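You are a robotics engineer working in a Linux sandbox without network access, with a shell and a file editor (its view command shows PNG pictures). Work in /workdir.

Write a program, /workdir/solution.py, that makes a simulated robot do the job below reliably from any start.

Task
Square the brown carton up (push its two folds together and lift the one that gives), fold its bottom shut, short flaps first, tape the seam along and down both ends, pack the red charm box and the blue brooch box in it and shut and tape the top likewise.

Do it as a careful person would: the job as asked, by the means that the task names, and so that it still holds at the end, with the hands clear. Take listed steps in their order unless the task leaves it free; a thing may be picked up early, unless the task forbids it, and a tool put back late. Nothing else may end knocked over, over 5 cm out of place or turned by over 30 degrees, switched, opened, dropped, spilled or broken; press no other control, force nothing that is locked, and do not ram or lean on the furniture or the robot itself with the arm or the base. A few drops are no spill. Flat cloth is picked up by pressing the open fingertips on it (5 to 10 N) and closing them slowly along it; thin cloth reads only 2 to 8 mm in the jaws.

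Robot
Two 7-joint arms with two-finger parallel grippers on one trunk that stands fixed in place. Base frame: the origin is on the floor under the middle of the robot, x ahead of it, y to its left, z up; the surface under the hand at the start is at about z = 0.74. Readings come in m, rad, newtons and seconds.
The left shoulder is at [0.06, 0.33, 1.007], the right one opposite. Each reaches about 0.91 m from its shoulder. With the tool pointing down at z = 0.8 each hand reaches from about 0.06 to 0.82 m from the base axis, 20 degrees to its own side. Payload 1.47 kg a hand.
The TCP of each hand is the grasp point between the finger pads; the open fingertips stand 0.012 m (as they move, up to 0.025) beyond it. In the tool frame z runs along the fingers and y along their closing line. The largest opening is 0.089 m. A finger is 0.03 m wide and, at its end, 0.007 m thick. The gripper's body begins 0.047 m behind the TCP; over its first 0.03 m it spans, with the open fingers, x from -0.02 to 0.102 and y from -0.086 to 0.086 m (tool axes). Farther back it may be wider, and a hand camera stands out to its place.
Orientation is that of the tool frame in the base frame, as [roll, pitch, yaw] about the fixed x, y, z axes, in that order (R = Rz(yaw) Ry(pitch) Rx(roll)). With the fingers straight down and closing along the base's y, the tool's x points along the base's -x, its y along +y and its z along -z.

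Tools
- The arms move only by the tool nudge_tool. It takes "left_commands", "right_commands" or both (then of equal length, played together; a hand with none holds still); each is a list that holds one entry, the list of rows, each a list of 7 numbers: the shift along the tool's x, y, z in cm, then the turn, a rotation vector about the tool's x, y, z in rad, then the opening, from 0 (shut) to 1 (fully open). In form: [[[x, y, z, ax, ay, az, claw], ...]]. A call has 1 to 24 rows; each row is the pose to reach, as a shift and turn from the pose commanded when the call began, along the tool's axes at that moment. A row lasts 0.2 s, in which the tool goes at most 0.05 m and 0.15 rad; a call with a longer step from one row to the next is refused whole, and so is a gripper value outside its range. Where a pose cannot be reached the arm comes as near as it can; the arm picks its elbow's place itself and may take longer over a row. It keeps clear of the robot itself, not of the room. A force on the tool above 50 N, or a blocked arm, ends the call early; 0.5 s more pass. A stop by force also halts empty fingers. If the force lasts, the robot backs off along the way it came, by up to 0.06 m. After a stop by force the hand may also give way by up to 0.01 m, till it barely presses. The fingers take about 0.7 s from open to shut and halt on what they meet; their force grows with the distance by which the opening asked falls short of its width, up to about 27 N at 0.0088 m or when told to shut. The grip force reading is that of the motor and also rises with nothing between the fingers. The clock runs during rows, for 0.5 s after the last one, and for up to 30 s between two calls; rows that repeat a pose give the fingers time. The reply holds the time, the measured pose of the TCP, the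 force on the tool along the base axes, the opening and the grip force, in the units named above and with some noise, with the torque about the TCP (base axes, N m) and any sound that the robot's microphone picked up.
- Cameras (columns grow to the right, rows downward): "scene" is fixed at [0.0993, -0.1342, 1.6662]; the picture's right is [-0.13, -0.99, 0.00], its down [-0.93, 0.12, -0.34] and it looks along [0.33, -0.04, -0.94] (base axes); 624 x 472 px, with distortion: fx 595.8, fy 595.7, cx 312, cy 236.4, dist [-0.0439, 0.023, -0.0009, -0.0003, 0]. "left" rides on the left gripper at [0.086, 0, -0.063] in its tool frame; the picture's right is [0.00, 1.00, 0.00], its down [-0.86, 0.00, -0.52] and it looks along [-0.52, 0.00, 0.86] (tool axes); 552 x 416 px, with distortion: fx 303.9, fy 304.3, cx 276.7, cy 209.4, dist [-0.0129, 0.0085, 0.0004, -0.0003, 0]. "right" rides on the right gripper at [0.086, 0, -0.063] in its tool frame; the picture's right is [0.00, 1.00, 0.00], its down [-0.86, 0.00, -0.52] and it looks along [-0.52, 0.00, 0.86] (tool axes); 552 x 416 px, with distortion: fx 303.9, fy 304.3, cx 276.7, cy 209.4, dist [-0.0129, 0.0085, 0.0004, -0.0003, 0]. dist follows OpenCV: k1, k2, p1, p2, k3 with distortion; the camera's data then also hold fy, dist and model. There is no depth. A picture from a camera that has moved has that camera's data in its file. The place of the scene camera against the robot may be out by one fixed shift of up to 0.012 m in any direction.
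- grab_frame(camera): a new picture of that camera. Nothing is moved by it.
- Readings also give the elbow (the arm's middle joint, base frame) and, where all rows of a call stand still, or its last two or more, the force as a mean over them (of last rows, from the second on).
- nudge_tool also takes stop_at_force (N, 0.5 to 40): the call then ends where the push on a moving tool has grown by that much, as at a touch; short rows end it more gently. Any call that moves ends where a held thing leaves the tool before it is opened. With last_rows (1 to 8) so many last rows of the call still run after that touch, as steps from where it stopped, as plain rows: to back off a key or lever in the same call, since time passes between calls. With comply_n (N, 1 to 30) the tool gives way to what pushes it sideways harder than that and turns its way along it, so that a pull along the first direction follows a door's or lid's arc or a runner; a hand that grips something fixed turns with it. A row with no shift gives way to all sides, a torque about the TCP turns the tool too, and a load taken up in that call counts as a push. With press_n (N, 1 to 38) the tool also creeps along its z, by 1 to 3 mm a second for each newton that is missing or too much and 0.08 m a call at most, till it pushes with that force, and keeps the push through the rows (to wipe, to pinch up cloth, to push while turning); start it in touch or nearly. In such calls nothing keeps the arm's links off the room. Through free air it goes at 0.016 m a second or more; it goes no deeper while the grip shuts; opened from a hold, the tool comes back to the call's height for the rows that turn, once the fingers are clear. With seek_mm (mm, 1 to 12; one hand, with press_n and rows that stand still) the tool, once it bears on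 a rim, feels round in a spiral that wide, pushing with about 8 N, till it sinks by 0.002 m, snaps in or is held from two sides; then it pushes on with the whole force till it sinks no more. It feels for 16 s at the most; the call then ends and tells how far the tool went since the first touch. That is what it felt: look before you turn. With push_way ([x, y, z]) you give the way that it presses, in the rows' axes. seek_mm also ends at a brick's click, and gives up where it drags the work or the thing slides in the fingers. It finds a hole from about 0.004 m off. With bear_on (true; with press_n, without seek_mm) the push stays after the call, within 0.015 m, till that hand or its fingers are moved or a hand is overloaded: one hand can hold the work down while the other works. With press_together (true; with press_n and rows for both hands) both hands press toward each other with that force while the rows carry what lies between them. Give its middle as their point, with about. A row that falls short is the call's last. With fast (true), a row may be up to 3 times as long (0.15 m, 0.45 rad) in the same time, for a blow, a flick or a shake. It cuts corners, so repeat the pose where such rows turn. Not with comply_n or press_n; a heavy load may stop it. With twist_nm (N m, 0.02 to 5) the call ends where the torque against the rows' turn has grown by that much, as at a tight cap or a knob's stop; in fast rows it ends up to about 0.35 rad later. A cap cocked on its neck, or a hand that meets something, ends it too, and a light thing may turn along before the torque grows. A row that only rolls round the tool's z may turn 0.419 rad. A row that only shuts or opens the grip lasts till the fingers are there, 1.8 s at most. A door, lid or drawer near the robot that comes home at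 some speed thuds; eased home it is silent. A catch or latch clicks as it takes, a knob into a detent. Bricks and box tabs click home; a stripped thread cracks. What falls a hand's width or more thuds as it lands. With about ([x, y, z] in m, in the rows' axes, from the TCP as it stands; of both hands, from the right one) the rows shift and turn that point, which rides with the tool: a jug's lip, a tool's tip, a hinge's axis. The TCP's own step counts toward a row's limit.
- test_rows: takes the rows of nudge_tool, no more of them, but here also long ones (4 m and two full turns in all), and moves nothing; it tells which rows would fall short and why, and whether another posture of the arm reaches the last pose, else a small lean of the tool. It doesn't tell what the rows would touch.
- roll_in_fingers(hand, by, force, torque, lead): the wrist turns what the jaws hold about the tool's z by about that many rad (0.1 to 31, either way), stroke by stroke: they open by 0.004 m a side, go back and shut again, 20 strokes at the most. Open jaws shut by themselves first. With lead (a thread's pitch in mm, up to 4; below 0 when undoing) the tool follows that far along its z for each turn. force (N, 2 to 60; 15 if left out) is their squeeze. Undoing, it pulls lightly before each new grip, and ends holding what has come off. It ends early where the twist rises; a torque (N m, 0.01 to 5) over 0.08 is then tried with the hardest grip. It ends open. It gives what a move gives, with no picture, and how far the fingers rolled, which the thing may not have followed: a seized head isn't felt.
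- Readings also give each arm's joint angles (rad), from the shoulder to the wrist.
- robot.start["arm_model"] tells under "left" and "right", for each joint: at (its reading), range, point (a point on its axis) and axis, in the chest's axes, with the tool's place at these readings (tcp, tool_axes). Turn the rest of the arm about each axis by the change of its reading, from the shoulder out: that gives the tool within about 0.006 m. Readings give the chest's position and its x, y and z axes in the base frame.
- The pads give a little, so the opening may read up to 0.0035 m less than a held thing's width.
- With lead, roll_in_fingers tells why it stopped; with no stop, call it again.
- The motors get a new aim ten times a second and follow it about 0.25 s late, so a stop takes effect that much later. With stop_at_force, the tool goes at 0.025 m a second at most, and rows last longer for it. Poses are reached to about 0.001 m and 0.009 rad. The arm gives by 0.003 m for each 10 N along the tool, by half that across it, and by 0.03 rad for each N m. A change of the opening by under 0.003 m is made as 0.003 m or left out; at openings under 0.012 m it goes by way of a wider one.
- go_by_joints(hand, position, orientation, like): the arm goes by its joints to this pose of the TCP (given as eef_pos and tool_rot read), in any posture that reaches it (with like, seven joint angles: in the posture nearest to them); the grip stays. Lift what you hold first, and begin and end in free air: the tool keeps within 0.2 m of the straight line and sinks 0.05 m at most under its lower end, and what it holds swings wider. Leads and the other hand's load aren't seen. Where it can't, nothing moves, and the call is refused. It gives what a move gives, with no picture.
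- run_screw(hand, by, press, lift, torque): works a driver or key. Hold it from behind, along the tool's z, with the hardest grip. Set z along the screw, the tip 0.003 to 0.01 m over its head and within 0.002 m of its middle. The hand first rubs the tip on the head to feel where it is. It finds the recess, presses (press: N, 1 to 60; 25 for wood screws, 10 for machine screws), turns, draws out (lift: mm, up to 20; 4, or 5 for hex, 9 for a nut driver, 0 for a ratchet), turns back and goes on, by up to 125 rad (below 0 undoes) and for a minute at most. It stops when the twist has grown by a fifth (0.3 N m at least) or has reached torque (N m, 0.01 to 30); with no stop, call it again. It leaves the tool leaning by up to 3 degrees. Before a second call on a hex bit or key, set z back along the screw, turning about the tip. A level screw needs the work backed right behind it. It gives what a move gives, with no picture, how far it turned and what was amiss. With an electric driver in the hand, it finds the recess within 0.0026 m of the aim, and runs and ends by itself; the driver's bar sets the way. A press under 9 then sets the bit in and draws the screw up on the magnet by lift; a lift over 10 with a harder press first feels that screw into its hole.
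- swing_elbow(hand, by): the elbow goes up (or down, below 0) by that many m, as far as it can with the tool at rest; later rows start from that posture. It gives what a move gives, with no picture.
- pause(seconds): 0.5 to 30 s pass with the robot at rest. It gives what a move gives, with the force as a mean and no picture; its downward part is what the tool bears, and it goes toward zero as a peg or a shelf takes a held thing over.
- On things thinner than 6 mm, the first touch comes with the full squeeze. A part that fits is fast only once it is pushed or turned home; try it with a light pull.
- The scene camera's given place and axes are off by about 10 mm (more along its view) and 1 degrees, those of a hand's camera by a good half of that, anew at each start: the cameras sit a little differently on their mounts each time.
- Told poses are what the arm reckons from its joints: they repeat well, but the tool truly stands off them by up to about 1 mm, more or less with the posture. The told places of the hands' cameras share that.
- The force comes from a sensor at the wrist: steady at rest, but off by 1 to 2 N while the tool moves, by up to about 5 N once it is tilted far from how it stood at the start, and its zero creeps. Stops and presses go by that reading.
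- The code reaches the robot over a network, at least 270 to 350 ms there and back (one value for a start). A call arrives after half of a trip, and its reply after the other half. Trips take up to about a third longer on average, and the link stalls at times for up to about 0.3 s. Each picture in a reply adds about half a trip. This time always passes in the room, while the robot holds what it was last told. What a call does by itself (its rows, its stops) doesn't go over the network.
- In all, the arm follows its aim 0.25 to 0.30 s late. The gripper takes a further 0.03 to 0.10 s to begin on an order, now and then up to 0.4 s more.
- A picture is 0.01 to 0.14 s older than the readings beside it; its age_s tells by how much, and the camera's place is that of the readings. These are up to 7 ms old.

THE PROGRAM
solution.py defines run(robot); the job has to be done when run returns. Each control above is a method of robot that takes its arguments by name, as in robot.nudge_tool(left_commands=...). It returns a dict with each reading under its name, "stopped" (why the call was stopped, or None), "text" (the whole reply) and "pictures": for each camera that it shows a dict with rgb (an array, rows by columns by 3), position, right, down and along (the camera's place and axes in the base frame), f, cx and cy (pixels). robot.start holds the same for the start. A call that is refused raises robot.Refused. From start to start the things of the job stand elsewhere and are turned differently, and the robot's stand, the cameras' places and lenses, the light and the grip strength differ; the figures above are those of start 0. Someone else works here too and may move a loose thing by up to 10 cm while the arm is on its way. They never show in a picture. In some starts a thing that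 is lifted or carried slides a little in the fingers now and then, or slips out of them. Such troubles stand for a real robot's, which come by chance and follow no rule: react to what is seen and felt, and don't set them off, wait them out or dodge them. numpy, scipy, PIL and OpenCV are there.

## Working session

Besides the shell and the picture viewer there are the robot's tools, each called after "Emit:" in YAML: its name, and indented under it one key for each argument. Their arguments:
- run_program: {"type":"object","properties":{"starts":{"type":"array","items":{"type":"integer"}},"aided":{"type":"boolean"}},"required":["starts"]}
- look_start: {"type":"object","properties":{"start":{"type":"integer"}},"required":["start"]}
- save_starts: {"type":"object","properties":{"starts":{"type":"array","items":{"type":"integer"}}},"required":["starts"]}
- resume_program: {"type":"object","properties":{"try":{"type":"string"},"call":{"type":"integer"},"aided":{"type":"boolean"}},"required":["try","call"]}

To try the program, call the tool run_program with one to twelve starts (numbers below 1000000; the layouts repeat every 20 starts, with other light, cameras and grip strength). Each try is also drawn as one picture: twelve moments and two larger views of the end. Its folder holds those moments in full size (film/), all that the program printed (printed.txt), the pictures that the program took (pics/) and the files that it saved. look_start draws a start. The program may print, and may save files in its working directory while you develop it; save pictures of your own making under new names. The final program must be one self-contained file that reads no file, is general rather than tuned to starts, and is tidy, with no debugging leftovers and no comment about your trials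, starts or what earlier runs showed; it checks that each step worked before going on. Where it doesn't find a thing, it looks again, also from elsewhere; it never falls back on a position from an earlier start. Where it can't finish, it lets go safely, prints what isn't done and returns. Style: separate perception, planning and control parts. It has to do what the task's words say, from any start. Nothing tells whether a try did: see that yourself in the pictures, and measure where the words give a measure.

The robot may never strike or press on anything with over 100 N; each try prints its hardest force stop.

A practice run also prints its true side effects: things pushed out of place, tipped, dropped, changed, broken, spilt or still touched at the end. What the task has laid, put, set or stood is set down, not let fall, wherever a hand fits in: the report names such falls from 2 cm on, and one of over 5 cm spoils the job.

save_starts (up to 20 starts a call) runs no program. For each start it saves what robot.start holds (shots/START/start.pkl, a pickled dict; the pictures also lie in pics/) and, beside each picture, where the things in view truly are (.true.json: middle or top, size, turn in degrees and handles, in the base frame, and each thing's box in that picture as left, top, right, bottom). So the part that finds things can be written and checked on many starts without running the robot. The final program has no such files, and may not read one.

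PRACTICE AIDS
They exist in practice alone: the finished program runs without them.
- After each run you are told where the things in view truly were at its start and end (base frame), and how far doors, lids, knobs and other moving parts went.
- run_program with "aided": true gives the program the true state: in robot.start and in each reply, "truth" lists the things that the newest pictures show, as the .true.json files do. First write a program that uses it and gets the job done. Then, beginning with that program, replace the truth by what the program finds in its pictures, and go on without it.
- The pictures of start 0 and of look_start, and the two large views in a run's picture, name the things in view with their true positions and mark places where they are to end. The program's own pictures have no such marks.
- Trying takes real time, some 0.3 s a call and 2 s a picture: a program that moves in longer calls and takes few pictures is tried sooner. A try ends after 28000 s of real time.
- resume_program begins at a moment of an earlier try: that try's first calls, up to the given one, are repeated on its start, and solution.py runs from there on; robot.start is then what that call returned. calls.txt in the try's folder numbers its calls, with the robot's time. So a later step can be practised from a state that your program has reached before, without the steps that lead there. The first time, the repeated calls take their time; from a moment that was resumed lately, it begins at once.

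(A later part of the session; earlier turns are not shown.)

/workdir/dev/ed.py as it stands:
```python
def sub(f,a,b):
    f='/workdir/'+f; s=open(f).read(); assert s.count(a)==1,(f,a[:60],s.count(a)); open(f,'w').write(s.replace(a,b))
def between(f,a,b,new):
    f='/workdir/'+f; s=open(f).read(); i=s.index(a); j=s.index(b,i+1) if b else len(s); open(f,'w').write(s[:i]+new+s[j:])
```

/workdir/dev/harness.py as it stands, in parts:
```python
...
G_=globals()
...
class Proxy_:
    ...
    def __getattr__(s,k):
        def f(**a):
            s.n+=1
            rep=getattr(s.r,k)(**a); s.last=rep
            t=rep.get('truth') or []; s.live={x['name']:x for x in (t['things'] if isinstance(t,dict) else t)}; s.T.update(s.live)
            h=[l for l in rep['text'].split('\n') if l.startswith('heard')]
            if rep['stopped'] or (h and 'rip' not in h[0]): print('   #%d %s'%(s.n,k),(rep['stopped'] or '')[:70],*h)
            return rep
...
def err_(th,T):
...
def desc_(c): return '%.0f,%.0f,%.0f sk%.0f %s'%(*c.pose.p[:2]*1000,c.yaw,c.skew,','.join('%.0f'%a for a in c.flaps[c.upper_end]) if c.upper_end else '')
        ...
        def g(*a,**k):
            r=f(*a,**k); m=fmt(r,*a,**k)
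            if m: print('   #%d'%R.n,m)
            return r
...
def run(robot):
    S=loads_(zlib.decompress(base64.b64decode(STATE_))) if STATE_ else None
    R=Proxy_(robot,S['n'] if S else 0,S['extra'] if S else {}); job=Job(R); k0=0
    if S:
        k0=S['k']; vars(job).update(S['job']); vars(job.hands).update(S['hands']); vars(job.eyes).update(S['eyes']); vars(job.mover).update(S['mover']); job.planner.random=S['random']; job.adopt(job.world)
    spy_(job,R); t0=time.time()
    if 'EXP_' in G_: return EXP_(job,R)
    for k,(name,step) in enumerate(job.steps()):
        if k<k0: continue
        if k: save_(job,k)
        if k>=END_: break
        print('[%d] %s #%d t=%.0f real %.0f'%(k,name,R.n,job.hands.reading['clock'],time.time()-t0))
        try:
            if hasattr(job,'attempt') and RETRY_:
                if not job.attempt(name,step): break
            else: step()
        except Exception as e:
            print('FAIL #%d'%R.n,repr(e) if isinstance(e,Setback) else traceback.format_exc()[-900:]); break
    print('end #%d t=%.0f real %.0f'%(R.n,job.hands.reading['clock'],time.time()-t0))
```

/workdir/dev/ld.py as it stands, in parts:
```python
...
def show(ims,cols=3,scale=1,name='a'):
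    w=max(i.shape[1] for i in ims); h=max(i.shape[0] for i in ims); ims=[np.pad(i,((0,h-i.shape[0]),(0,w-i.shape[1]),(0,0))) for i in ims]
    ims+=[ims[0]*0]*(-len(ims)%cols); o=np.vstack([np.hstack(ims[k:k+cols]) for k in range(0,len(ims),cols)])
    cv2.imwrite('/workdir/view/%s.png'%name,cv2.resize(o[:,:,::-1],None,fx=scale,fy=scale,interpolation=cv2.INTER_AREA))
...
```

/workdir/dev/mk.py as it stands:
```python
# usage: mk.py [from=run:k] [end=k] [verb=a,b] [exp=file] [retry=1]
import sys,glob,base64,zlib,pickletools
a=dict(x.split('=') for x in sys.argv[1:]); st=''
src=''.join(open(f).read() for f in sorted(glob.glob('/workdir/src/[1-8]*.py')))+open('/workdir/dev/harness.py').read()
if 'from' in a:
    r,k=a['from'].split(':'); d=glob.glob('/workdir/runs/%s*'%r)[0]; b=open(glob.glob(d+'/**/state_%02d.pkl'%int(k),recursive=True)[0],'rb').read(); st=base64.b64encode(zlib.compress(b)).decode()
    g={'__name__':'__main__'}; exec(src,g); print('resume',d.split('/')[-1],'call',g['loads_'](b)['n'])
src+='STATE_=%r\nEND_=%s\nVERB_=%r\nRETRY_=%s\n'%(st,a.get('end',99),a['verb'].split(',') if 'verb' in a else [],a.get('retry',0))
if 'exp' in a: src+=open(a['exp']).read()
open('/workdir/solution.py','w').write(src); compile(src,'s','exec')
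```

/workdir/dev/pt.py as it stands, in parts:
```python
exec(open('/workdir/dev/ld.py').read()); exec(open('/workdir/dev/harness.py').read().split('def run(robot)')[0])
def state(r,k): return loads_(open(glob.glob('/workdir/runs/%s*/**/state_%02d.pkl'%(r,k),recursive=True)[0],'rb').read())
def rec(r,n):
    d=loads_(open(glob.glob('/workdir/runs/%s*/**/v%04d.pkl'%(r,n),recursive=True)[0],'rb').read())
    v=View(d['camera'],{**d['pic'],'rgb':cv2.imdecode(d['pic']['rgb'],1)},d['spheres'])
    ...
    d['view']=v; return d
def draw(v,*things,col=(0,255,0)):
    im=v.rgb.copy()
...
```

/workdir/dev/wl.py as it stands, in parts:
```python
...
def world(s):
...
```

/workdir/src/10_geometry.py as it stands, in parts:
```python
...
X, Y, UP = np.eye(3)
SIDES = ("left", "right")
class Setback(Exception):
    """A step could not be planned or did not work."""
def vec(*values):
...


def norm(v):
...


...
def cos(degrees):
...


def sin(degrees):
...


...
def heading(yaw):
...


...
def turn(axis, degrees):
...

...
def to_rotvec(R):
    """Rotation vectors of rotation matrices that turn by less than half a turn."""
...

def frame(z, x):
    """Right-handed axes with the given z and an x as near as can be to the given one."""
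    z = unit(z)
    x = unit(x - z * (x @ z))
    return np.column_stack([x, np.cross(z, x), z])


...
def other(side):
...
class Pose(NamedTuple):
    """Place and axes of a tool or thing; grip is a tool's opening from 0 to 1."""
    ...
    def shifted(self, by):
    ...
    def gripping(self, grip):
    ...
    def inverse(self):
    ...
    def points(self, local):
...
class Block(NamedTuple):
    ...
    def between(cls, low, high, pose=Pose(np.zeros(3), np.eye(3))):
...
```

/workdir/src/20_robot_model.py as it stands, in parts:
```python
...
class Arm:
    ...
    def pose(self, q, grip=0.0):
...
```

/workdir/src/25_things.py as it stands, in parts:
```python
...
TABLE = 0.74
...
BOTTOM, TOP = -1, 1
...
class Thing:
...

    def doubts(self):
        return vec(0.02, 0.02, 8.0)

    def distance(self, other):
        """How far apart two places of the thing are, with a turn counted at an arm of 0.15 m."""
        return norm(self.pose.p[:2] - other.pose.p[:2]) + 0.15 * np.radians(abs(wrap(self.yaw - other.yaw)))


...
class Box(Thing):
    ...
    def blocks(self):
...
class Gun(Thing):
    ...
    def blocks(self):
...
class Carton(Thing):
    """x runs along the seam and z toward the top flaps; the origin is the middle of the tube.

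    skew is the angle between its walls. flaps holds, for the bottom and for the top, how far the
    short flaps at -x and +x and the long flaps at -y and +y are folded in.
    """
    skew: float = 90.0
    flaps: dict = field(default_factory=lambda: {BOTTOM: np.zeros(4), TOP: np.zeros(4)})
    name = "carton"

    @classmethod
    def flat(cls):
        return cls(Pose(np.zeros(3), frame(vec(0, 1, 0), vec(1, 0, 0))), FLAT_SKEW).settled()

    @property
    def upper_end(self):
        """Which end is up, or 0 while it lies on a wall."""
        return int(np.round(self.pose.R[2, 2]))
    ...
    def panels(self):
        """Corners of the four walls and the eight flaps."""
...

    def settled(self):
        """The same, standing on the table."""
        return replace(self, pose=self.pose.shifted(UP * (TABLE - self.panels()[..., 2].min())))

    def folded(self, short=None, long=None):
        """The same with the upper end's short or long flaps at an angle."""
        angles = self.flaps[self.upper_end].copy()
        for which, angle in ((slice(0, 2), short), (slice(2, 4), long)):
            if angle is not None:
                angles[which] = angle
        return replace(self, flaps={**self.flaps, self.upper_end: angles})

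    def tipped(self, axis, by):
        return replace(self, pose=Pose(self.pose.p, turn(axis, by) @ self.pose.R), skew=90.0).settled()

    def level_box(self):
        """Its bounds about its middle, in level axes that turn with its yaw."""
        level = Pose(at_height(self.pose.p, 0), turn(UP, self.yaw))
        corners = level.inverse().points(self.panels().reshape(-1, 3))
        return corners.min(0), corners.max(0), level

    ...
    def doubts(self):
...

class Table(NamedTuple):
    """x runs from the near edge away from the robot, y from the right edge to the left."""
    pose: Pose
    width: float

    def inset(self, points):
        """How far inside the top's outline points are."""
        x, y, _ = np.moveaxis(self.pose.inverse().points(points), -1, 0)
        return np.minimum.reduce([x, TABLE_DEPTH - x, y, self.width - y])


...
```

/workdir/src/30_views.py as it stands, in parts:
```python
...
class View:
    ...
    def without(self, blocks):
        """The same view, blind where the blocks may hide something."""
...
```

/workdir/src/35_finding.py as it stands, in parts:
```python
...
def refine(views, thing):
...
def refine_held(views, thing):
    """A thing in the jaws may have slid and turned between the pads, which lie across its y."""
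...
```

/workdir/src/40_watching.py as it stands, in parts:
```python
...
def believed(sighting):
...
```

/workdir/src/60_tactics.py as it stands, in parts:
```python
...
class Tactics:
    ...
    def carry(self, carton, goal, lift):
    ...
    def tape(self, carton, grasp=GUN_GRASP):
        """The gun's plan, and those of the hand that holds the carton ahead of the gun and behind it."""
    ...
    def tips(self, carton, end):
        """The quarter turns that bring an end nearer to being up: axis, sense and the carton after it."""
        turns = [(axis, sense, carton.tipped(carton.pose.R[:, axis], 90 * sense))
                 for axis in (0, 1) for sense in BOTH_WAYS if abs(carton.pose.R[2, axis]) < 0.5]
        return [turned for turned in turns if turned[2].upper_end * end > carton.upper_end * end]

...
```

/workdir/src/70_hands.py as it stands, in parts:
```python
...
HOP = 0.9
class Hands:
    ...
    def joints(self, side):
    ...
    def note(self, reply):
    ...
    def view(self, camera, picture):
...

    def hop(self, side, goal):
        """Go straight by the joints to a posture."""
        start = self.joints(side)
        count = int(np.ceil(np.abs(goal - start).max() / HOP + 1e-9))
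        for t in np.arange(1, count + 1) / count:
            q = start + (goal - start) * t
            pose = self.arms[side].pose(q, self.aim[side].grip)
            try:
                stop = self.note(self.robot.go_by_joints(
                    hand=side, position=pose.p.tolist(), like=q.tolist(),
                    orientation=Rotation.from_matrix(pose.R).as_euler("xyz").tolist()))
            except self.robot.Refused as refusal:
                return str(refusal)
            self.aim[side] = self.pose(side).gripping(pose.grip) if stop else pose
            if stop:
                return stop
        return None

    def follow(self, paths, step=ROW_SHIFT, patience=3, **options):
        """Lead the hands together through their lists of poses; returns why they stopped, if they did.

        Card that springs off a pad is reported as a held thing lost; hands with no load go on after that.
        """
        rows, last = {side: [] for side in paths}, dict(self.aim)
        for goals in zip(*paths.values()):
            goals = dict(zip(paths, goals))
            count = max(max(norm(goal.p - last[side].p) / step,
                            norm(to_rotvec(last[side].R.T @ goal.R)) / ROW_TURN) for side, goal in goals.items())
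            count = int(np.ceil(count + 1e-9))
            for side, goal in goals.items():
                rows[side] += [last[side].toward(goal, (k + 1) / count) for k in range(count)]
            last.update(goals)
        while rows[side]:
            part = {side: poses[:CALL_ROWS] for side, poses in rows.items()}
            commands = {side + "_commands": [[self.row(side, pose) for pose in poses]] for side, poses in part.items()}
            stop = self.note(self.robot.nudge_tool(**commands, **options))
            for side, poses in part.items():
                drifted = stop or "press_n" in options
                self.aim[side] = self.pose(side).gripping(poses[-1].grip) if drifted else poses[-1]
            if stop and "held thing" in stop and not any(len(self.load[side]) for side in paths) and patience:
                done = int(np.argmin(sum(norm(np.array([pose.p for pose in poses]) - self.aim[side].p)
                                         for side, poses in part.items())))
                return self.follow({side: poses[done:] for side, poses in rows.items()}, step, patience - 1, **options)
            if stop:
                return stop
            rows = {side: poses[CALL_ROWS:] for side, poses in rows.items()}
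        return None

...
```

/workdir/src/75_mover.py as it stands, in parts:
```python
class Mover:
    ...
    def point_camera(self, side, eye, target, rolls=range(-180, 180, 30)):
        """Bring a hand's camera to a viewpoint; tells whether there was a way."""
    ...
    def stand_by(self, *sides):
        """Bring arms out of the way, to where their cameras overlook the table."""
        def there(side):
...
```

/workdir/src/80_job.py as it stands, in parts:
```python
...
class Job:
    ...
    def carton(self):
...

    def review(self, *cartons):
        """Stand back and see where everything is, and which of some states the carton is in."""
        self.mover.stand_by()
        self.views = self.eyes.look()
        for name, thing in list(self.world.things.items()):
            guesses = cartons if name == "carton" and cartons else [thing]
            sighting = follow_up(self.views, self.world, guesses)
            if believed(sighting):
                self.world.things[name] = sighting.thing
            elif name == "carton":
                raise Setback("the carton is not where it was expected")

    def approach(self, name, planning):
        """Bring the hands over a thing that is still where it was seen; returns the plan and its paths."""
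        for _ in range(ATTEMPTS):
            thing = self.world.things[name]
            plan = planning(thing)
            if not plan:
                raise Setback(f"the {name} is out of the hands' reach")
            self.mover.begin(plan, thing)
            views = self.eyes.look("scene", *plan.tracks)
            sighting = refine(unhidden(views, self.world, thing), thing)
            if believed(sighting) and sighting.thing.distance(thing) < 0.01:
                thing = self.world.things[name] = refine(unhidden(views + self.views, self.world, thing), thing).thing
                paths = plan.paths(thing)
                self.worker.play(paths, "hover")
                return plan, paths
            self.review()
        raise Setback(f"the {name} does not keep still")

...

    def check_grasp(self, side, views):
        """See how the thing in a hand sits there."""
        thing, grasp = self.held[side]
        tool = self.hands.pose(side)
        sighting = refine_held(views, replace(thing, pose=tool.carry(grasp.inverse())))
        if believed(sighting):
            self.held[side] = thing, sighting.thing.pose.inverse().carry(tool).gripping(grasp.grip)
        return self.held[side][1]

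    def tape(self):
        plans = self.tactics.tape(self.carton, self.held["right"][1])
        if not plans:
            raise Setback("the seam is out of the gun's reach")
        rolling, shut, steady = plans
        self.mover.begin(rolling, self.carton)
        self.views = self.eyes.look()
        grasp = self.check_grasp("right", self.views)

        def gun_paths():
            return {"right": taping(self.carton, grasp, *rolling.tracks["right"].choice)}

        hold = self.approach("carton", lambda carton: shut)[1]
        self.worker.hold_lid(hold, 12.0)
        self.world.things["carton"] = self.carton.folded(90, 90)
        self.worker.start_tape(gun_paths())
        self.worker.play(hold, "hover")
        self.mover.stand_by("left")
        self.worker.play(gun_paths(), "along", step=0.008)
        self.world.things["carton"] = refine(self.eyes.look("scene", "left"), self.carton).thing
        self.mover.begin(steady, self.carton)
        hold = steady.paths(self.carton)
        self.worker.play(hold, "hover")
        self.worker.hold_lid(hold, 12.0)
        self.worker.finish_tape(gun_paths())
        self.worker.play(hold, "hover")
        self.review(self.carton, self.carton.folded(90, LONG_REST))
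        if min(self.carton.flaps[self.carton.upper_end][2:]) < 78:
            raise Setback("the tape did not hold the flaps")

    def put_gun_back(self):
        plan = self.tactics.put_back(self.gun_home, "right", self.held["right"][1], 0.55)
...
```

View /workdir/view/a.png

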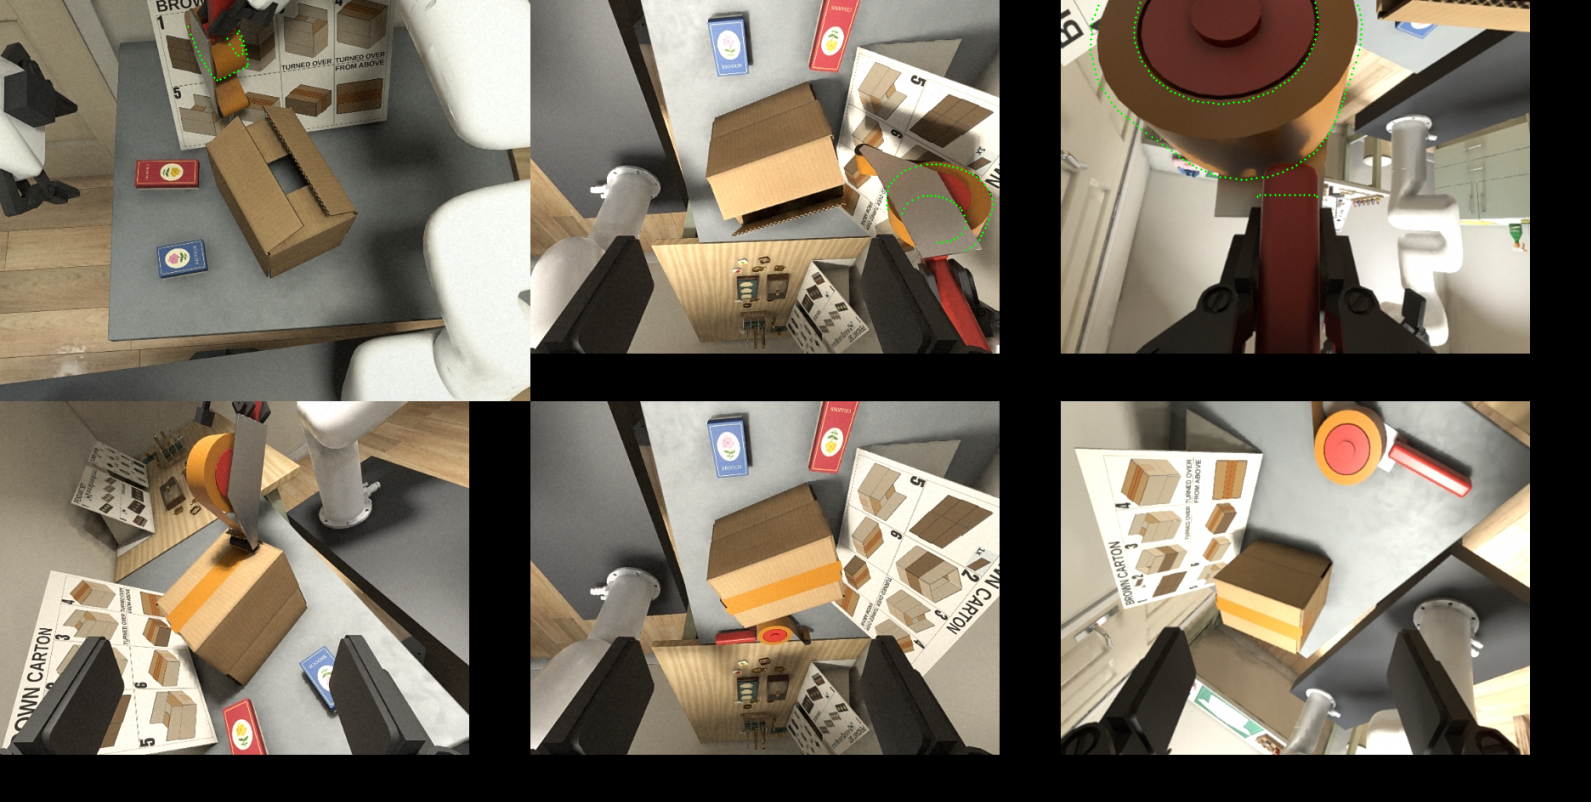

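Emit:
resume_program:
  try: "042_start0"
  call: 313
  aided: true

```text
start 0: the program ran to its end; ended at 750 s after 150 calls; force stops 0; side effects: order brooch is still touched; picture: runs/043_start0/film.png
truly, at the start (base frame, m): brown carton middle [0.413, -0.212, 0.742], turned -109.0 degrees; red charm box middle [0.511, 0.015, 0.755], turned 173.0 degrees; brown carton inside top [0.371, -0.198, 0.818], turned -109.0 degrees; blue brooch box middle [0.338, -0.003, 0.757], turned 3.0 degrees; red tape gun middle [0.385, -0.55, 0.769], turned 1.0 degrees; brown carton right top flap middle [0.435, -0.41, 0.744], turned to -0.0 degrees (shut 90.0, open 0.0); brown carton back top flap middle [0.449, -0.383, 0.751], turned to 0.0 degrees (shut 90.0, open 0.0); brown carton back wall middle [0.365, -0.354, 0.751], turned to 178.0 degrees (shut 90.0, open 0.0); brown carton back bottom flap middle [0.281, -0.326, 0.751], turned to 0.0 degrees (shut 90.0, open 0.0); brown carton front top flap middle [0.497, -0.241, 0.742], turned to 0.0 degrees (shut 90.0, open 0.0); brown carton left bottom flap middle [0.342, -0.156, 0.748], turned to 0.0 degrees (shut 90.0, open 0.0); brown carton left top flap middle [0.503, -0.211, 0.748], turned to 0.0 degrees (shut 90.0, open 0.0); carton leaflet middle [0.668, -0.22, 0.873], turned -88.0 degrees; brown carton left wall middle [0.423, -0.184, 0.748], turned to 2.0 degrees (shut 90.0, open 0.0); brown carton front bottom flap middle [0.329, -0.184, 0.742], turned to 0.0 degrees (shut 90.0, open 0.0)
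truly, at the end (base frame, m): brown carton middle [0.359, -0.314, 0.792], turned 152.0 degrees; red charm box middle [0.418, -0.27, 0.762], turned -77.0 degrees; brown carton inside top [0.395, -0.246, 0.748], turned 152.0 degrees; blue brooch box middle [0.36, -0.6, 1.154], turned -158.0 degrees; brown carton back top flap middle [0.425, -0.175, 0.881], turned to -0.0 degrees (shut 90.0, open 0.0); brown carton right top flap middle [0.298, -0.195, 0.877], turned to 0.3 degrees (shut 90.0, open 0.0); brown carton front top flap middle [0.359, -0.314, 0.881], turned to 0.7 degrees (shut 90.0, open 0.0); red tape gun middle [0.386, -0.55, 0.769], turned 3.0 degrees; brown carton left top flap middle [0.487, -0.294, 0.877], turned to 0.0 degrees (shut 90.0, open 0.0)
truly, parts that move: brown carton right top flap turns from 90 (shut) to 0 (open) degrees: -0 at the start, -0.1 to 0.3 on the way, 0.3 at the end; brown carton back top flap turns from 90 (shut) to 0 (open) degrees: 0 at the start, -2.3 to 0.8 on the way, -0 at the end; brown carton back wall turns from 90 (shut) to 0 (open) degrees: 178 at the start, 92.6 to 178 on the way, 92.6 at the end; brown carton back bottom flap turns from 90 (shut) to 0 (open) degrees: 0 at the start, 0 to 90.3 on the way, 90.3 at the end; brown carton front top flap turns from 90 (shut) to 0 (open) degrees: 0 at the start, 0 to 2.6 on the way, 0.7 at the end; brown carton left bottom flap turns from 90 (shut) to 0 (open) degrees: 0 at the start, 0 to 90 on the way, 89.9 at the end; brown carton left top flap turns from 90 (shut) to 0 (open) degrees: 0 at the start, 0 to 0 on the way, 0 at the end; brown carton left wall turns from 90 (shut) to 0 (open) degrees: 2 at the start, 2 to 87.4 on the way, 87.4 at the end
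 sk87 B90,90,90,90 @438,-260
     #330 turn l F[-4.5  7.   0.2] e[-2.  2. -1.] o53.6 r F[ 4.2 -7.  -1.7] e[ 3. -4.  1.] o54.0 sk87 B90,90,90,90 @428,-342
   #342 see 388,-271,-61 sk90  s0.64 err -2,2,1/-0.6 | sk87 B90,90,90,90 @427,-340
   #342 see red box s0.67 err 2,0,0/-3.2
   #355 at carton cost 1.10 {'l': (-1, 45, 20), 'r': (1, 55, 20)} err -2,2,0/0.4 -> 351,-242,-160 sk90 0,0,0,0
     #356 near l F[-0.1  0.   0.5] e[1. 0. 0.] o52.8 r F[-0.6  0.4 -1.2] e[ 0.  0. -1.] o53.6 sk87 B90,90,90,90 @427,-340
     #358 pinch l F[-4.5  7.2  0.6] e[-3.  2. -2.] o53.6 r F[ 4.2 -6.  -0.2] e[ 2. -4.  1.] o54.0 sk87 B90,90,90,90 @426,-337
     #359 turn l F[-4.2  7.4  0.9] e[-3.  3. -1.] o53.6 r F[ 4.7 -7.3 -2.3] e[ 3. -4.  1.] o54.0 sk87 B90,90,90,90 @381,-313
   #372 see 352,-242,-160 sk90 3,5,2,3 s0.73 err -2,-1,6/1.0 | sk87 B90,90,90,90 @380,-313
[9] set it ready for packing #372 t=610 real 139
   #378 at carton cost 0.37 {'r': (-1, -1)} err -3,-1,6/0.2 -> 391,-244,152 sk90 3,5,2,3
     #379 near r F[-0.4 -0.3 -0.7] e[ 0.  0. -0.] o44.8 sk87 B90,90,90,90 @380,-313
     #381 carry r F[-0.4 -0.3 -1.4] e[-0.  0.  0.] o3.6 sk87 B90,90,90,90 T0,0,1,-2 @360,-312
     #382 down r F[-0.9 -0.4  0.9] e[0. 1. 0.] o3.6 sk87 B90,90,90,90 @359,-314
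   #389 see 391,-245,152 sk90 3,8,1,6 s0.73 err -4,1,6/0.3 | sk87 B90,90,90,90 @359,-314
[10] pack the red box #389 t=645 real 186
   #400 see 390,-245,153 sk90 3,9,1,8 s0.70 err -4,1,6/0.5 | sk87 B90,90,90,90 @359,-314
   #400 see red box s0.64 err 5,-0,0/0.1
   #405 at red box cost 0.74 {'l': (1,)} err 1,0,0/0.3 
     #408 lift l F[ 0.1  0.3 -1.1] e[-0.  0.  0.] o51.7 sk87 B90,90,90,90 @359,-314
   #416 at carton cost 0.64 {'l': (-1, 1)} err -5,2,6/0.5 
     #417 near l F[ 0.2  0.1 -1. ] e[ 0.  0. -0.] o51.7 sk87 B90,90,90,90 @359,-314
   #426 see 390,-244,153 sk90 2,9,1,9 s0.71 err -4,2,6/0.5 | sk87 B90,90,90,90 @359,-314
[11] pack the blue box #426 t=702 real 264
   #431 at blue box cost 0.33 {'r': (1,)} err 0,-3,0/-0.2 
     #434 lift r F[-0.5  0.1 -2.1] e[-0. -0.  0.] o54.7 sk87 B90,90,90,90 @359,-314
   #442 see 390,-244,153 sk90 2,9,1,9 s0.61 err -5,2,6/0.5 | sk87 B90,90,90,90 @359,-314
   #449 see 390,-244,153 sk90 2,9,1,9 s0.61 err -5,2,6/0.6 | sk87 B90,90,90,90 @359,-314
   #456 see 390,-244,153 sk90 2,9,2,9 s0.61 err -4,2,6/0.6 | sk87 B90,90,90,90 @359,-314
   #463 see 390,-244,153 sk90 2,9,2,9 s0.61 err -5,2,6/0.5 | sk87 B90,90,90,90 @359,-314
FAIL #463 Setback('the carton does not keep still')
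end #463 t=748 real 347
```

```bash
cd /workdir && export OMP_NUM_THREADS=1 OPENBLAS_NUM_THREADS=1 && python3 - <<'E'
exec(open('dev/ed.py').read())
f='src/25_things.py'
sub(f,'''    short flaps at -x and +x and the long flaps at -y and +y are folded in.
''','''    short flaps at -x and +x and the long flaps at -y and +y are folded in; taped holds the ends that are sealed.
''')
sub(f,'''TOP: np.zeros(4)})
''','''TOP: np.zeros(4)})
    taped: tuple = ()
''')
between(f,'    def settled(self):','    def folded(','''    def settled(self):
        """The same, resting on the table with the face that is lowest."""
        normals = np.array([Y, UP, vec(sin(self.skew), cos(self.skew), 0)]) @ self.pose.R.T
        upward = max([*normals, *-normals], key=lambda normal: normal[2])
        level = replace(self, pose=Pose(self.pose.p, swing_onto(upward, UP) @ self.pose.R))
        return replace(level, pose=level.pose.shifted(UP * (TABLE - level.panels()[..., 2].min())))

''')
between(f,'    def tipped(self','    def level_box(','''    def sealed(self):
        return replace(self.folded(90, 90), taped=(*self.taped, self.upper_end))

    def tipped(self, axis, by):
        """The same, turned about a level axis, with its lowest point on the table."""
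        turned = replace(self, pose=Pose(self.pose.p, turn(axis, by) @ self.pose.R))
        return replace(turned, pose=turned.pose.shifted(UP * (TABLE - turned.panels()[..., 2].min())))

''')
between(f,'    def doubts(self):\n        skew','\n\nclass Table','''    def doubts(self):
        flaps = []
        if self.upper_end:
            covered = self.flaps[self.upper_end][2:].max() > 30
            flaps = np.repeat((0.01 if covered else 4.0, 0.01 if self.upper_end in self.taped else 4.0), 2)
        return np.r_[super().doubts(), 0.01 if self.skew < 5 else 1.0 if self.taped else 4.0, flaps]
''')
sub('src/10_geometry.py','''def frame(z, x):''','''def swing_onto(a, b):
    """The least rotation that takes one unit vector to another."""
    return turn(np.cross(a, b), np.degrees(np.arctan2(norm(np.cross(a, b)), a @ b)))


def frame(z, x):''')
sub('src/60_tactics.py','carton.tipped(carton.pose.R[:, axis], 90 * sense))','carton.tipped(carton.pose.R[:, axis], 90 * sense).settled())')
f='src/80_job.py'
sub(f,'''    def review(self, *cartons):''','''    def in_hand(self, side):
        thing, grasp = self.held[side]
        return replace(thing, pose=self.hands.pose(side).carry(grasp.inverse()))

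    def look(self, *cameras):
        hiding = [block for side in self.held for block in self.in_hand(side).blocks()]
        return [view.without(hiding) for view in self.eyes.look(*cameras)]

    def review(self, *cartons):''')
sub(f,'''        self.views = self.eyes.look()
        for name''','''        self.views = self.look()
        for name''')
sub(f,'views = self.eyes.look("scene", *plan.tracks)','views = self.look("scene", *plan.tracks)')
sub(f,'refine(self.eyes.look("scene", "left")','refine(self.look("scene", "left")')
between(f,'    def check_grasp','    def tape(self)','''    def check_grasp(self, side):
        """See how the thing in a hand sits there."""
        thing, grasp = self.held[side]
        sighting = refine_held(self.eyes.look(side), self.in_hand(side))
        if believed(sighting):
            self.held[side] = thing, sighting.thing.pose.inverse().carry(self.hands.pose(side)).gripping(grasp.grip)
        return self.held[side][1]

''')
sub(f,'''        self.views = self.eyes.look()
        grasp = self.check_grasp("right", self.views)''','''        self.views = self.look("scene", "left")
        grasp = self.check_grasp("right")''')
sub(f,'''            raise Setback("the tape did not hold the flaps")
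''','''            raise Setback("the tape did not hold the flaps")
        self.world.things["carton"] = self.carton.sealed()
''')
E
cat > /tmp/b.py <<'E'
exec(open('/workdir/dev/pt.py').read())
ims=[]
def held(r,n,s):
    d=rec(r,n); th,g=d['held'][s]; th=replace(th,pose=d['tools'][s].carry(g.inverse())); r=refine_held([d['view']],th); ims.append(draw(d['view'],r.thing))
    print(d['camera'],r.support,(th.pose.inverse().carry(r.thing.pose).p*1000).round(1),np.degrees(to_rotvec(th.pose.R.T@r.thing.pose.R)).round(1),err_(th,d['T']),err_(r.thing,d['T']))
held('042',242,'right'); held('043',415,'left'); held('043',442,'right')
ds=[rec('043',n) for n in (424,425,426)]; c=ds[0]['world'].things['carton']; c=replace(c,flaps={BOTTOM:np.full(4,90.),TOP:np.zeros(4)},taped=(BOTTOM,),skew=88).settled()
r=refine([d['view'] for d in ds],c); print(desc_(r.thing),r.support,err_(r.thing,ds[0]['T']))
ims+=[draw(d['view'],r.thing) for d in ds]
show(ims,3,0.85)
E
python3 /tmp/b.py
```

```text
right 0.5698324022346368 [ 3.7  1.4 -7.1] [0.2 1.5 0.4] 2,-1,2/-32.7 1,2,-1/-17.2
left 0.9736842105263158 [-0.5  0.2  1.3] [-0.   1.5  0.1] 0,1,0/-0.7 -0,1,2/-0.8
right 0.684931506849315 [-5.7  0.  -9.1] [-0.1  7.9 -0.1] -1,3,1/1.6 -0,10,-7/4.9
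392,-245,152 sk87 1,4,1,3 0.9079903147699758 0,-0,2/0.1
```

View /workdir/view/a.png

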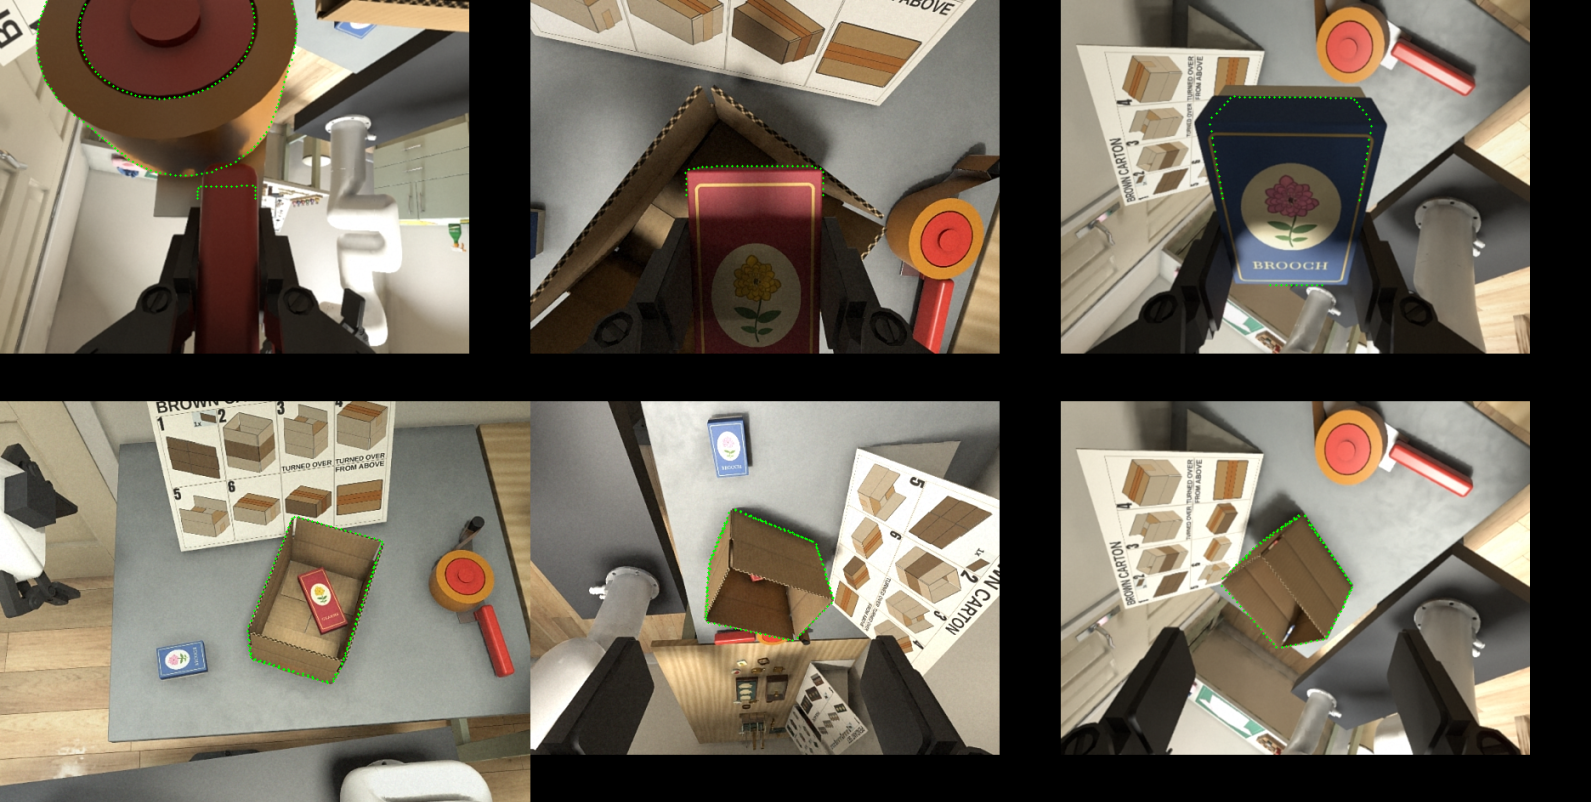

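```bash
cd /workdir && export OMP_NUM_THREADS=1 OPENBLAS_NUM_THREADS=1 && python3 - <<'E'
exec(open('dev/ed.py').read())
sub('dev/harness.py',"    if 'EXP_' in G_","    if 'PRE_' in G_: PRE_(job,R)\n    if 'EXP_' in G_")
E
cat > /tmp/pre.py <<'E'
def PRE_(job,R):
    job.world.things['carton']=replace(job.carton,flaps={BOTTOM:np.full(4,90.),TOP:np.zeros(4)},taped=(BOTTOM,),skew=88).settled(); job.review()
E
python3 dev/mk.py from=043:11 exp=/tmp/pre.py 'verb=fold,carry,hold,first,second,stick,rise,along,corner,down,cut'
```

```text
resume 043_start0 call 426
```

Emit:
resume_program:
  try: "043_start0"
  call: 426
  aided: true

```text
start 0: the program ran to its end; ended at 896 s after 97 calls; force stops 0; side effects: tape gun is still touched; picture: runs/044_start0/film.png
truly, at the start (base frame, m): brown carton middle [0.413, -0.212, 0.742], turned -109.0 degrees; red charm box middle [0.511, 0.015, 0.755], turned 173.0 degrees; brown carton inside top [0.371, -0.198, 0.818], turned -109.0 degrees; blue brooch box middle [0.338, -0.003, 0.757], turned 3.0 degrees; red tape gun middle [0.385, -0.55, 0.769], turned 1.0 degrees; brown carton right top flap middle [0.435, -0.41, 0.744], turned to -0.0 degrees (shut 90.0, open 0.0); brown carton back top flap middle [0.449, -0.383, 0.751], turned to 0.0 degrees (shut 90.0, open 0.0); brown carton back wall middle [0.365, -0.354, 0.751], turned to 178.0 degrees (shut 90.0, open 0.0); brown carton back bottom flap middle [0.281, -0.326, 0.751], turned to 0.0 degrees (shut 90.0, open 0.0); brown carton front top flap middle [0.497, -0.241, 0.742], turned to 0.0 degrees (shut 90.0, open 0.0); brown carton left bottom flap middle [0.342, -0.156, 0.748], turned to 0.0 degrees (shut 90.0, open 0.0);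 brown carton left top flap middle [0.503, -0.211, 0.748], turned to 0.0 degrees (shut 90.0, open 0.0); carton leaflet middle [0.668, -0.22, 0.873], turned -88.0 degrees; brown carton left wall middle [0.423, -0.184, 0.748], turned to 2.0 degrees (shut 90.0, open 0.0); brown carton front bottom flap middle [0.329, -0.184, 0.742], turned to 0.0 degrees (shut 90.0, open 0.0)
truly, at the end (base frame, m): brown carton middle [0.431, -0.235, 0.792], turned -136.0 degrees; red charm box middle [0.408, -0.166, 0.762], turned -5.0 degrees; red tape gun middle [0.426, -0.546, 0.856], turned 3.0 degrees; square bronze rim middle [0.391, -0.801, 0.745], turned -74.0 degrees; square picture glass middle [0.306, -0.798, 0.746], turned -164.0 degrees; brown carton right wall middle [0.299, -0.257, 0.792], turned to 87.4 degrees (shut 90.0, open 0.0); oval brass setting middle [0.367, -0.876, 0.744], turned -82.0 degrees; round picture glass middle [0.276, -0.871, 0.746], turned -54.0 degrees; brown carton right top flap middle [0.325, -0.229, 0.84], turned to 88.8 degrees (shut 90.0, open 0.0); square brass setting middle [0.457, -0.884, 0.744], turned -102.0 degrees; brown carton front top flap middle [0.413, -0.215, 0.87], turned to 45.1 degrees (shut 90.0, open 0.0); brown carton back top flap middle [0.341, -0.151, 0.866], turned to 52.5 degrees (shut 90.0, open 0.0); brown carton front bottom flap middle [0.405, -0.207, 0.742], turned to 90.1 degrees (shut 90.0, open 0.0); brown carton left top flap middle [0.426, -0.135, 0.84], turned to 88.6 degrees (shut 90.0, open 0.0); brown carton left wall middle [0.452, -0.107, 0.792], turned to 87.4 degrees (shut 90.0, open 0.0); brown carton back wall middle [0.32, -0.129, 0.792], turned to 92.6 degrees (shut 90.0, open 0.0)
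truly, parts that move: brown carton right top flap turns from 90 (shut) to 0 (open) degrees: -0 at the start, -0.1 to 127.1 on the way, 88.8 at the end; brown carton back top flap turns from 90 (shut) to 0 (open) degrees: 0 at the start, -2.3 to 90.7 on the way, 52.5 at the end; brown carton back wall turns from 90 (shut) to 0 (open) degrees: 178 at the start, 92.6 to 178 on the way, 92.6 at the end; brown carton back bottom flap turns from 90 (shut) to 0 (open) degrees: 0 at the start, 0 to 90.3 on the way, 90.1 at the end; brown carton front top flap turns from 90 (shut) to 0 (open) degrees: 0 at the start, 0 to 90.3 on the way, 45.1 at the end; brown carton left bottom flap turns from 90 (shut) to 0 (open) degrees: 0 at the start, 0 to 90 on the way, 89.8 at the end; brown carton left top flap turns from 90 (shut) to 0 (open) degrees: 0 at the start, 0 to 128.4 on the way, 88.6 at the end; brown carton left wall turns from 90 (shut) to 0 (open) degrees: 2 at the start, 2 to 87.4 on the way, 87.4 at the end
   #429 see 392,-245,152 sk87 1,3,1,3 s0.91 err 1,-0,2/0.2 | sk?  @359,-314
[11] pack the blue box #429 t=704 real 3
   #434 at blue box cost 0.33 {'r': (1,)} err 0,-3,0/-0.1 
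   #442 at carton cost 0.52 {'r': (-1, 1)} err 0,-0,2/0.1 
   #444 nudge_tool stopped in row 5 (right hand): the force on the tool changed by as muc
   #451 see 392,-245,152 sk87 1,5,1,3 s0.93 err 1,-0,2/0.2 | sk87 B90,90,90,90 @359,-314
[12] fold the top's short flaps #451 t=744 real 67
   #463 at carton cost 0.57 {'l': (1,), 'r': (-1,)} err 1,-1,2/0.5 
     #465 fold l F[ 0.6 -0.8  3.3] e[ 2. -0.  3.] o0.0 r F[-0.8  0.9  2.2] e[-1.  1.  1.] o0.0 sk87 B90,90,90,90 T128,127,0,0 @360,-314
   #474 see 392,-245,152 sk87 70,70,1,2 s0.88 err -0,1,2/0.3 | sk87 B90,90,90,90 T66,65,0,0 @360,-315
[13] fold the top's long flaps #474 t=786 real 134
   #479 at carton cost 0.38 {'r': (-1, -1)} err 0,2,2/0.6 -> 375,-183,-136 sk87 70,70,1,2
     #482 carry r F[ 0.   0.1 -2.4] e[-0. -0.  0.] o3.6 sk87 B90,90,90,90 T66,65,0,-2 @429,-235
     #483 down r F[-0.5  0.4 -1.6] e[-0.  0.  1.] o3.6 sk87 B90,90,90,90 T66,65,0,0 @431,-235
   #490 see 376,-182,-136 sk87 70,70,-1,2 s0.88 err -0,0,2/0.4 | sk87 B90,90,90,90 T66,65,0,0 @432,-235
   #498 at carton cost 0.78 {'l': (-1, 37), 'r': (1, 37)} err -0,0,2/0.2 
     #500 hold l F[0.3 0.4 0. ] e[ 0. -0.  0.] o0.0 r F[0.8 0.9 3. ] e[0. 0. 1.] o88.8 sk87 B90,90,90,90 T103,104,0,0 @432,-235
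     #501 first l F[-1.6  3.1  7.6] e[-0. -1.  4.] o0.0 r F[0.9 0.6 2.5] e[0. 0. 1.] o88.8 sk87 B90,90,90,90 T103,104,0,91 @432,-235
     #503 second l F[-1.2  2.6  7.9] e[-0. -1.  5.] o0.0 r F[ 1.2 -2.4  8.4] e[ 3. -1.  4.] o0.0 sk87 B90,90,90,90 T90,90,90,90 @432,-235
   #512 see 375,-182,-136 sk87 90,90,52,49 s0.89 err 0,1,2/0.3 | sk87 B90,90,90,90 T89,89,45,52 @431,-235
[14] take the tape gun #512 t=876 real 292
   #519 at tape gun cost 0.90 {} err 0,2,0/0.7 
[15] tape the top #522 t=896 real 317
FAIL #523 Setback('the right arm did not get through: it found no way there; nothing moved')
end #523 t=896 real 319
```

```bash
cd /workdir && export OMP_NUM_THREADS=1 OPENBLAS_NUM_THREADS=1 && tail -4 runs/044_start0/calls.txt | cut -c1-400; python3 - <<'E'
exec(open('dev/ed.py').read())
between('src/70_hands.py','    def hop(self','    def follow(','''    def hop(self, side, goal, stride=HOP):
        """Go straight by the joints to a posture, in shorter strides where long ones are refused."""
        start = self.joints(side)
        count = int(np.ceil(np.abs(goal - start).max() / stride + 1e-9))
        for t in np.arange(1, count + 1) / count:
            q = start + (goal - start) * t
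            pose = self.arms[side].pose(q, self.aim[side].grip)
            try:
                stop = self.note(self.robot.go_by_joints(
                    hand=side, position=pose.p.tolist(), like=q.tolist(),
                    orientation=Rotation.from_matrix(pose.R).as_euler("xyz").tolist()))
            except self.robot.Refused as refusal:
                stop = self.hop(side, q, stride / 4) if stride == HOP else str(refusal)
            self.aim[side] = self.pose(side).gripping(pose.grip) if stop else pose
            if stop:
                return stop
        return None

''')
sub('dev/harness.py',"            rep=getattr(s.r,k)(**a); s.last=rep\n","""            try: rep=getattr(s.r,k)(**a)
            except s.Refused as e:
                print('   #%d REFUSED'%s.n,k,str(e)[:80],*([a['hand'],vec(*s.last[a['hand']+'_joint angles']),vec(*a['like']),'other',vec(*s.last[other(a['hand'])+'_joint angles'])] if k=='go_by_joints' else [])); raise
            s.last={**s.last,**rep}
""")
E
python3 dev/mk.py from=044:15 'verb=stick,rise,along,corner,down,cut*'
```

```text
519 887.1 s nudge_tool
520 891.3 s nudge_tool
521 892.9 s nudge_tool
522 895.6 s nudge_tool
resume 044_start0 call 522
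```

Emit:
resume_program:
  try: "044_start0"
  call: 522
  aided: true

```text
start 0: the program ran to its end; ended at 1030 s after 81 calls; force stops 0; side effects: none; picture: runs/045_start0/film.png
truly, at the start (base frame, m): brown carton middle [0.413, -0.212, 0.742], turned -109.0 degrees; red charm box middle [0.511, 0.015, 0.755], turned 173.0 degrees; brown carton inside top [0.371, -0.198, 0.818], turned -109.0 degrees; blue brooch box middle [0.338, -0.003, 0.757], turned 3.0 degrees; red tape gun middle [0.385, -0.55, 0.769], turned 1.0 degrees; brown carton right top flap middle [0.435, -0.41, 0.744], turned to -0.0 degrees (shut 90.0, open 0.0); brown carton back top flap middle [0.449, -0.383, 0.751], turned to 0.0 degrees (shut 90.0, open 0.0); brown carton back wall middle [0.365, -0.354, 0.751], turned to 178.0 degrees (shut 90.0, open 0.0); brown carton back bottom flap middle [0.281, -0.326, 0.751], turned to 0.0 degrees (shut 90.0, open 0.0); brown carton front top flap middle [0.497, -0.241, 0.742], turned to 0.0 degrees (shut 90.0, open 0.0); brown carton left bottom flap middle [0.342, -0.156, 0.748], turned to 0.0 degrees (shut 90.0, open 0.0); brown carton left top flap middle [0.503, -0.211, 0.748], turned to 0.0 degrees (shut 90.0, open 0.0); carton leaflet middle [0.668, -0.22, 0.873], turned -88.0 degrees; brown carton left wall middle [0.423, -0.184, 0.748], turned to 2.0 degrees (shut 90.0, open 0.0); brown carton front bottom flap middle [0.329, -0.184, 0.742], turned to 0.0 degrees (shut 90.0, open 0.0)
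truly, at the end (base frame, m): brown carton middle [0.432, -0.235, 0.792], turned -136.0 degrees; brown carton left top flap middle [0.427, -0.135, 0.839], turned to 90.0 degrees (shut 90.0, open 0.0); brown carton back top flap middle [0.348, -0.156, 0.843], turned to 90.1 degrees (shut 90.0, open 0.0); red tape gun middle [0.386, -0.55, 0.769], turned 2.0 degrees; brown carton front top flap middle [0.406, -0.207, 0.843], turned to 90.3 degrees (shut 90.0, open 0.0); brown carton left wall middle [0.454, -0.107, 0.792], turned to 87.4 degrees (shut 90.0, open 0.0); brown carton back wall middle [0.321, -0.129, 0.792], turned to 92.6 degrees (shut 90.0, open 0.0); brown carton right top flap middle [0.326, -0.228, 0.839], turned to 90.0 degrees (shut 90.0, open 0.0)
truly, parts that move: brown carton right top flap turns from 90 (shut) to 0 (open) degrees: -0 at the start, -0 to 127.1 on the way, 90 at the end; brown carton back top flap turns from 90 (shut) to 0 (open) degrees: 0 at the start, -1.8 to 90.7 on the way, 90.1 at the end; brown carton back wall turns from 90 (shut) to 0 (open) degrees: 178 at the start, 92.6 to 178 on the way, 92.6 at the end; brown carton back bottom flap turns from 90 (shut) to 0 (open) degrees: 0 at the start, 0 to 90.3 on the way, 90.1 at the end; brown carton front top flap turns from 90 (shut) to 0 (open) degrees: 0 at the start, 0 to 90.3 on the way, 90.3 at the end; brown carton left bottom flap turns from 90 (shut) to 0 (open) degrees: 0 at the start, 0 to 89.9 on the way, 89.7 at the end; brown carton left top flap turns from 90 (shut) to 0 (open) degrees: 0 at the start, 0 to 128.4 on the way, 90 at the end; brown carton left wall turns from 90 (shut) to 0 (open) degrees: 2 at the start, 2 to 87.4 on the way, 87.4 at the end
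[15] tape the top #522 t=896 real 0
   #523 REFUSED go_by_joints it found no way there; nothing moved right [-0.531  0.283 -0.761  2.597 -1.611 -0.944  0.469] [-0.219 -0.612 -0.64   2.302 -1.787 -0.245  0.435] other [ 0.054 -0.26  -0.094  2.255  1.162  1.695 -2.517]
   #528 REFUSED go_by_joints it found no way there; nothing moved right [-0.251 -0.599 -0.623  2.32  -1.707 -0.265  0.361] [-0.038 -0.512 -0.338  2.012 -1.029  0.07   0.489] other [ 0.054 -0.26  -0.094  2.255  1.162  1.695 -2.517]
   #538 held tape gun s0.55 d [ 3.  1. -6.] [-0.1  1.   0.2] err 1,2,-1/-18.3
   #543 at carton cost 0.56 {'l': (1, 1, -15, -25)} err 1,1,2/0.2 
     #551 stick r F[ 2.7  3.2 -5.5] e[2. 1. 1.] o22.0 sk87 B90,90,90,90 T90,90,88,90 @431,-235
     #554 rise r F[0.9 1.2 1.4] e[ 1. -0.  3.] o22.0 sk87 B90,90,90,90 T90,90,90,90 @431,-235
     #560 along r F[ 0.7  1.2 -0.9] e[1. 0. 0.] o22.0 sk87 B90,90,90,90 T90,90,90,90 @431,-235
     #572 down r F[-2.7 -2.3 -4. ] e[-1. -1. -0.] o22.0 sk87 B90,90,90,90 T90,90,90,90 @432,-235
   #573 nudge_tool  heard: snap
     #573 cut. r F[-3.  -2.5 -4.6] e[-1. -1. -0.] o22.0 sk87 B90,90,90,90 T90,90,90,90 @432,-235
     #574 cut. r F[-2.1 -2.6 -3.8] e[-1. -0. -0.] o22.0 sk87 B90,90,90,90 T90,90,90,90 @432,-235
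   #584 see 376,-182,-136 sk87 90,90,90,88 s0.96 err 0,1,2/-0.1 | sk87 B90,90,90,90 T90,90,90,90 @432,-235
[16] put the tape gun back #584 t=997 real 239
   #588 REFUSED go_by_joints it found no way there; nothing moved right [-0.298 -0.272 -0.429  2.391 -1.065  0.126  0.356] [-0.67  -0.044 -0.371  2.521 -1.371 -0.351  0.398] other [ 0.508 -0.372  0.093  1.859  0.213  1.445  2.155]
   #594 nudge_tool stopped in row 7 (right hand): the force on the tool changed by as muc
   #603 see 377,-182,-136 sk87 90,90,90,90 s0.92 err 1,1,2/0.0 | sk87 B90,90,90,90 T90,90,90,90 @432,-235
   #603 see tape gun s0.86 err 1,1,0/1.3
end #603 t=1029 real 290
```

```bash
cd /workdir && export OMP_NUM_THREADS=1 OPENBLAS_NUM_THREADS=1; cat > /tmp/e.py <<'E'
def EXP_(job,R):
    job.put_gun_back(); c=job.carton
    for e in (1,-1):
        t=c.pose.points(vec(e*0.108,0,0)); done=0
        for a,d,z in itertools.product((0,25,-25,45,-45),(0.12,0.17),(0.16,0.2)):
            for side in SIDES:
                if not done and job.mover.point_camera(side,t+heading(c.yaw+a)*e*d+UP*z,t): job.eyes.look(side); done=1; print(e,a,d,z,side,R.n)
        job.mover.stand_by()
E
python3 dev/mk.py from=045:16 exp=/tmp/e.py
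```

```text
resume 045_start0 call 584
```

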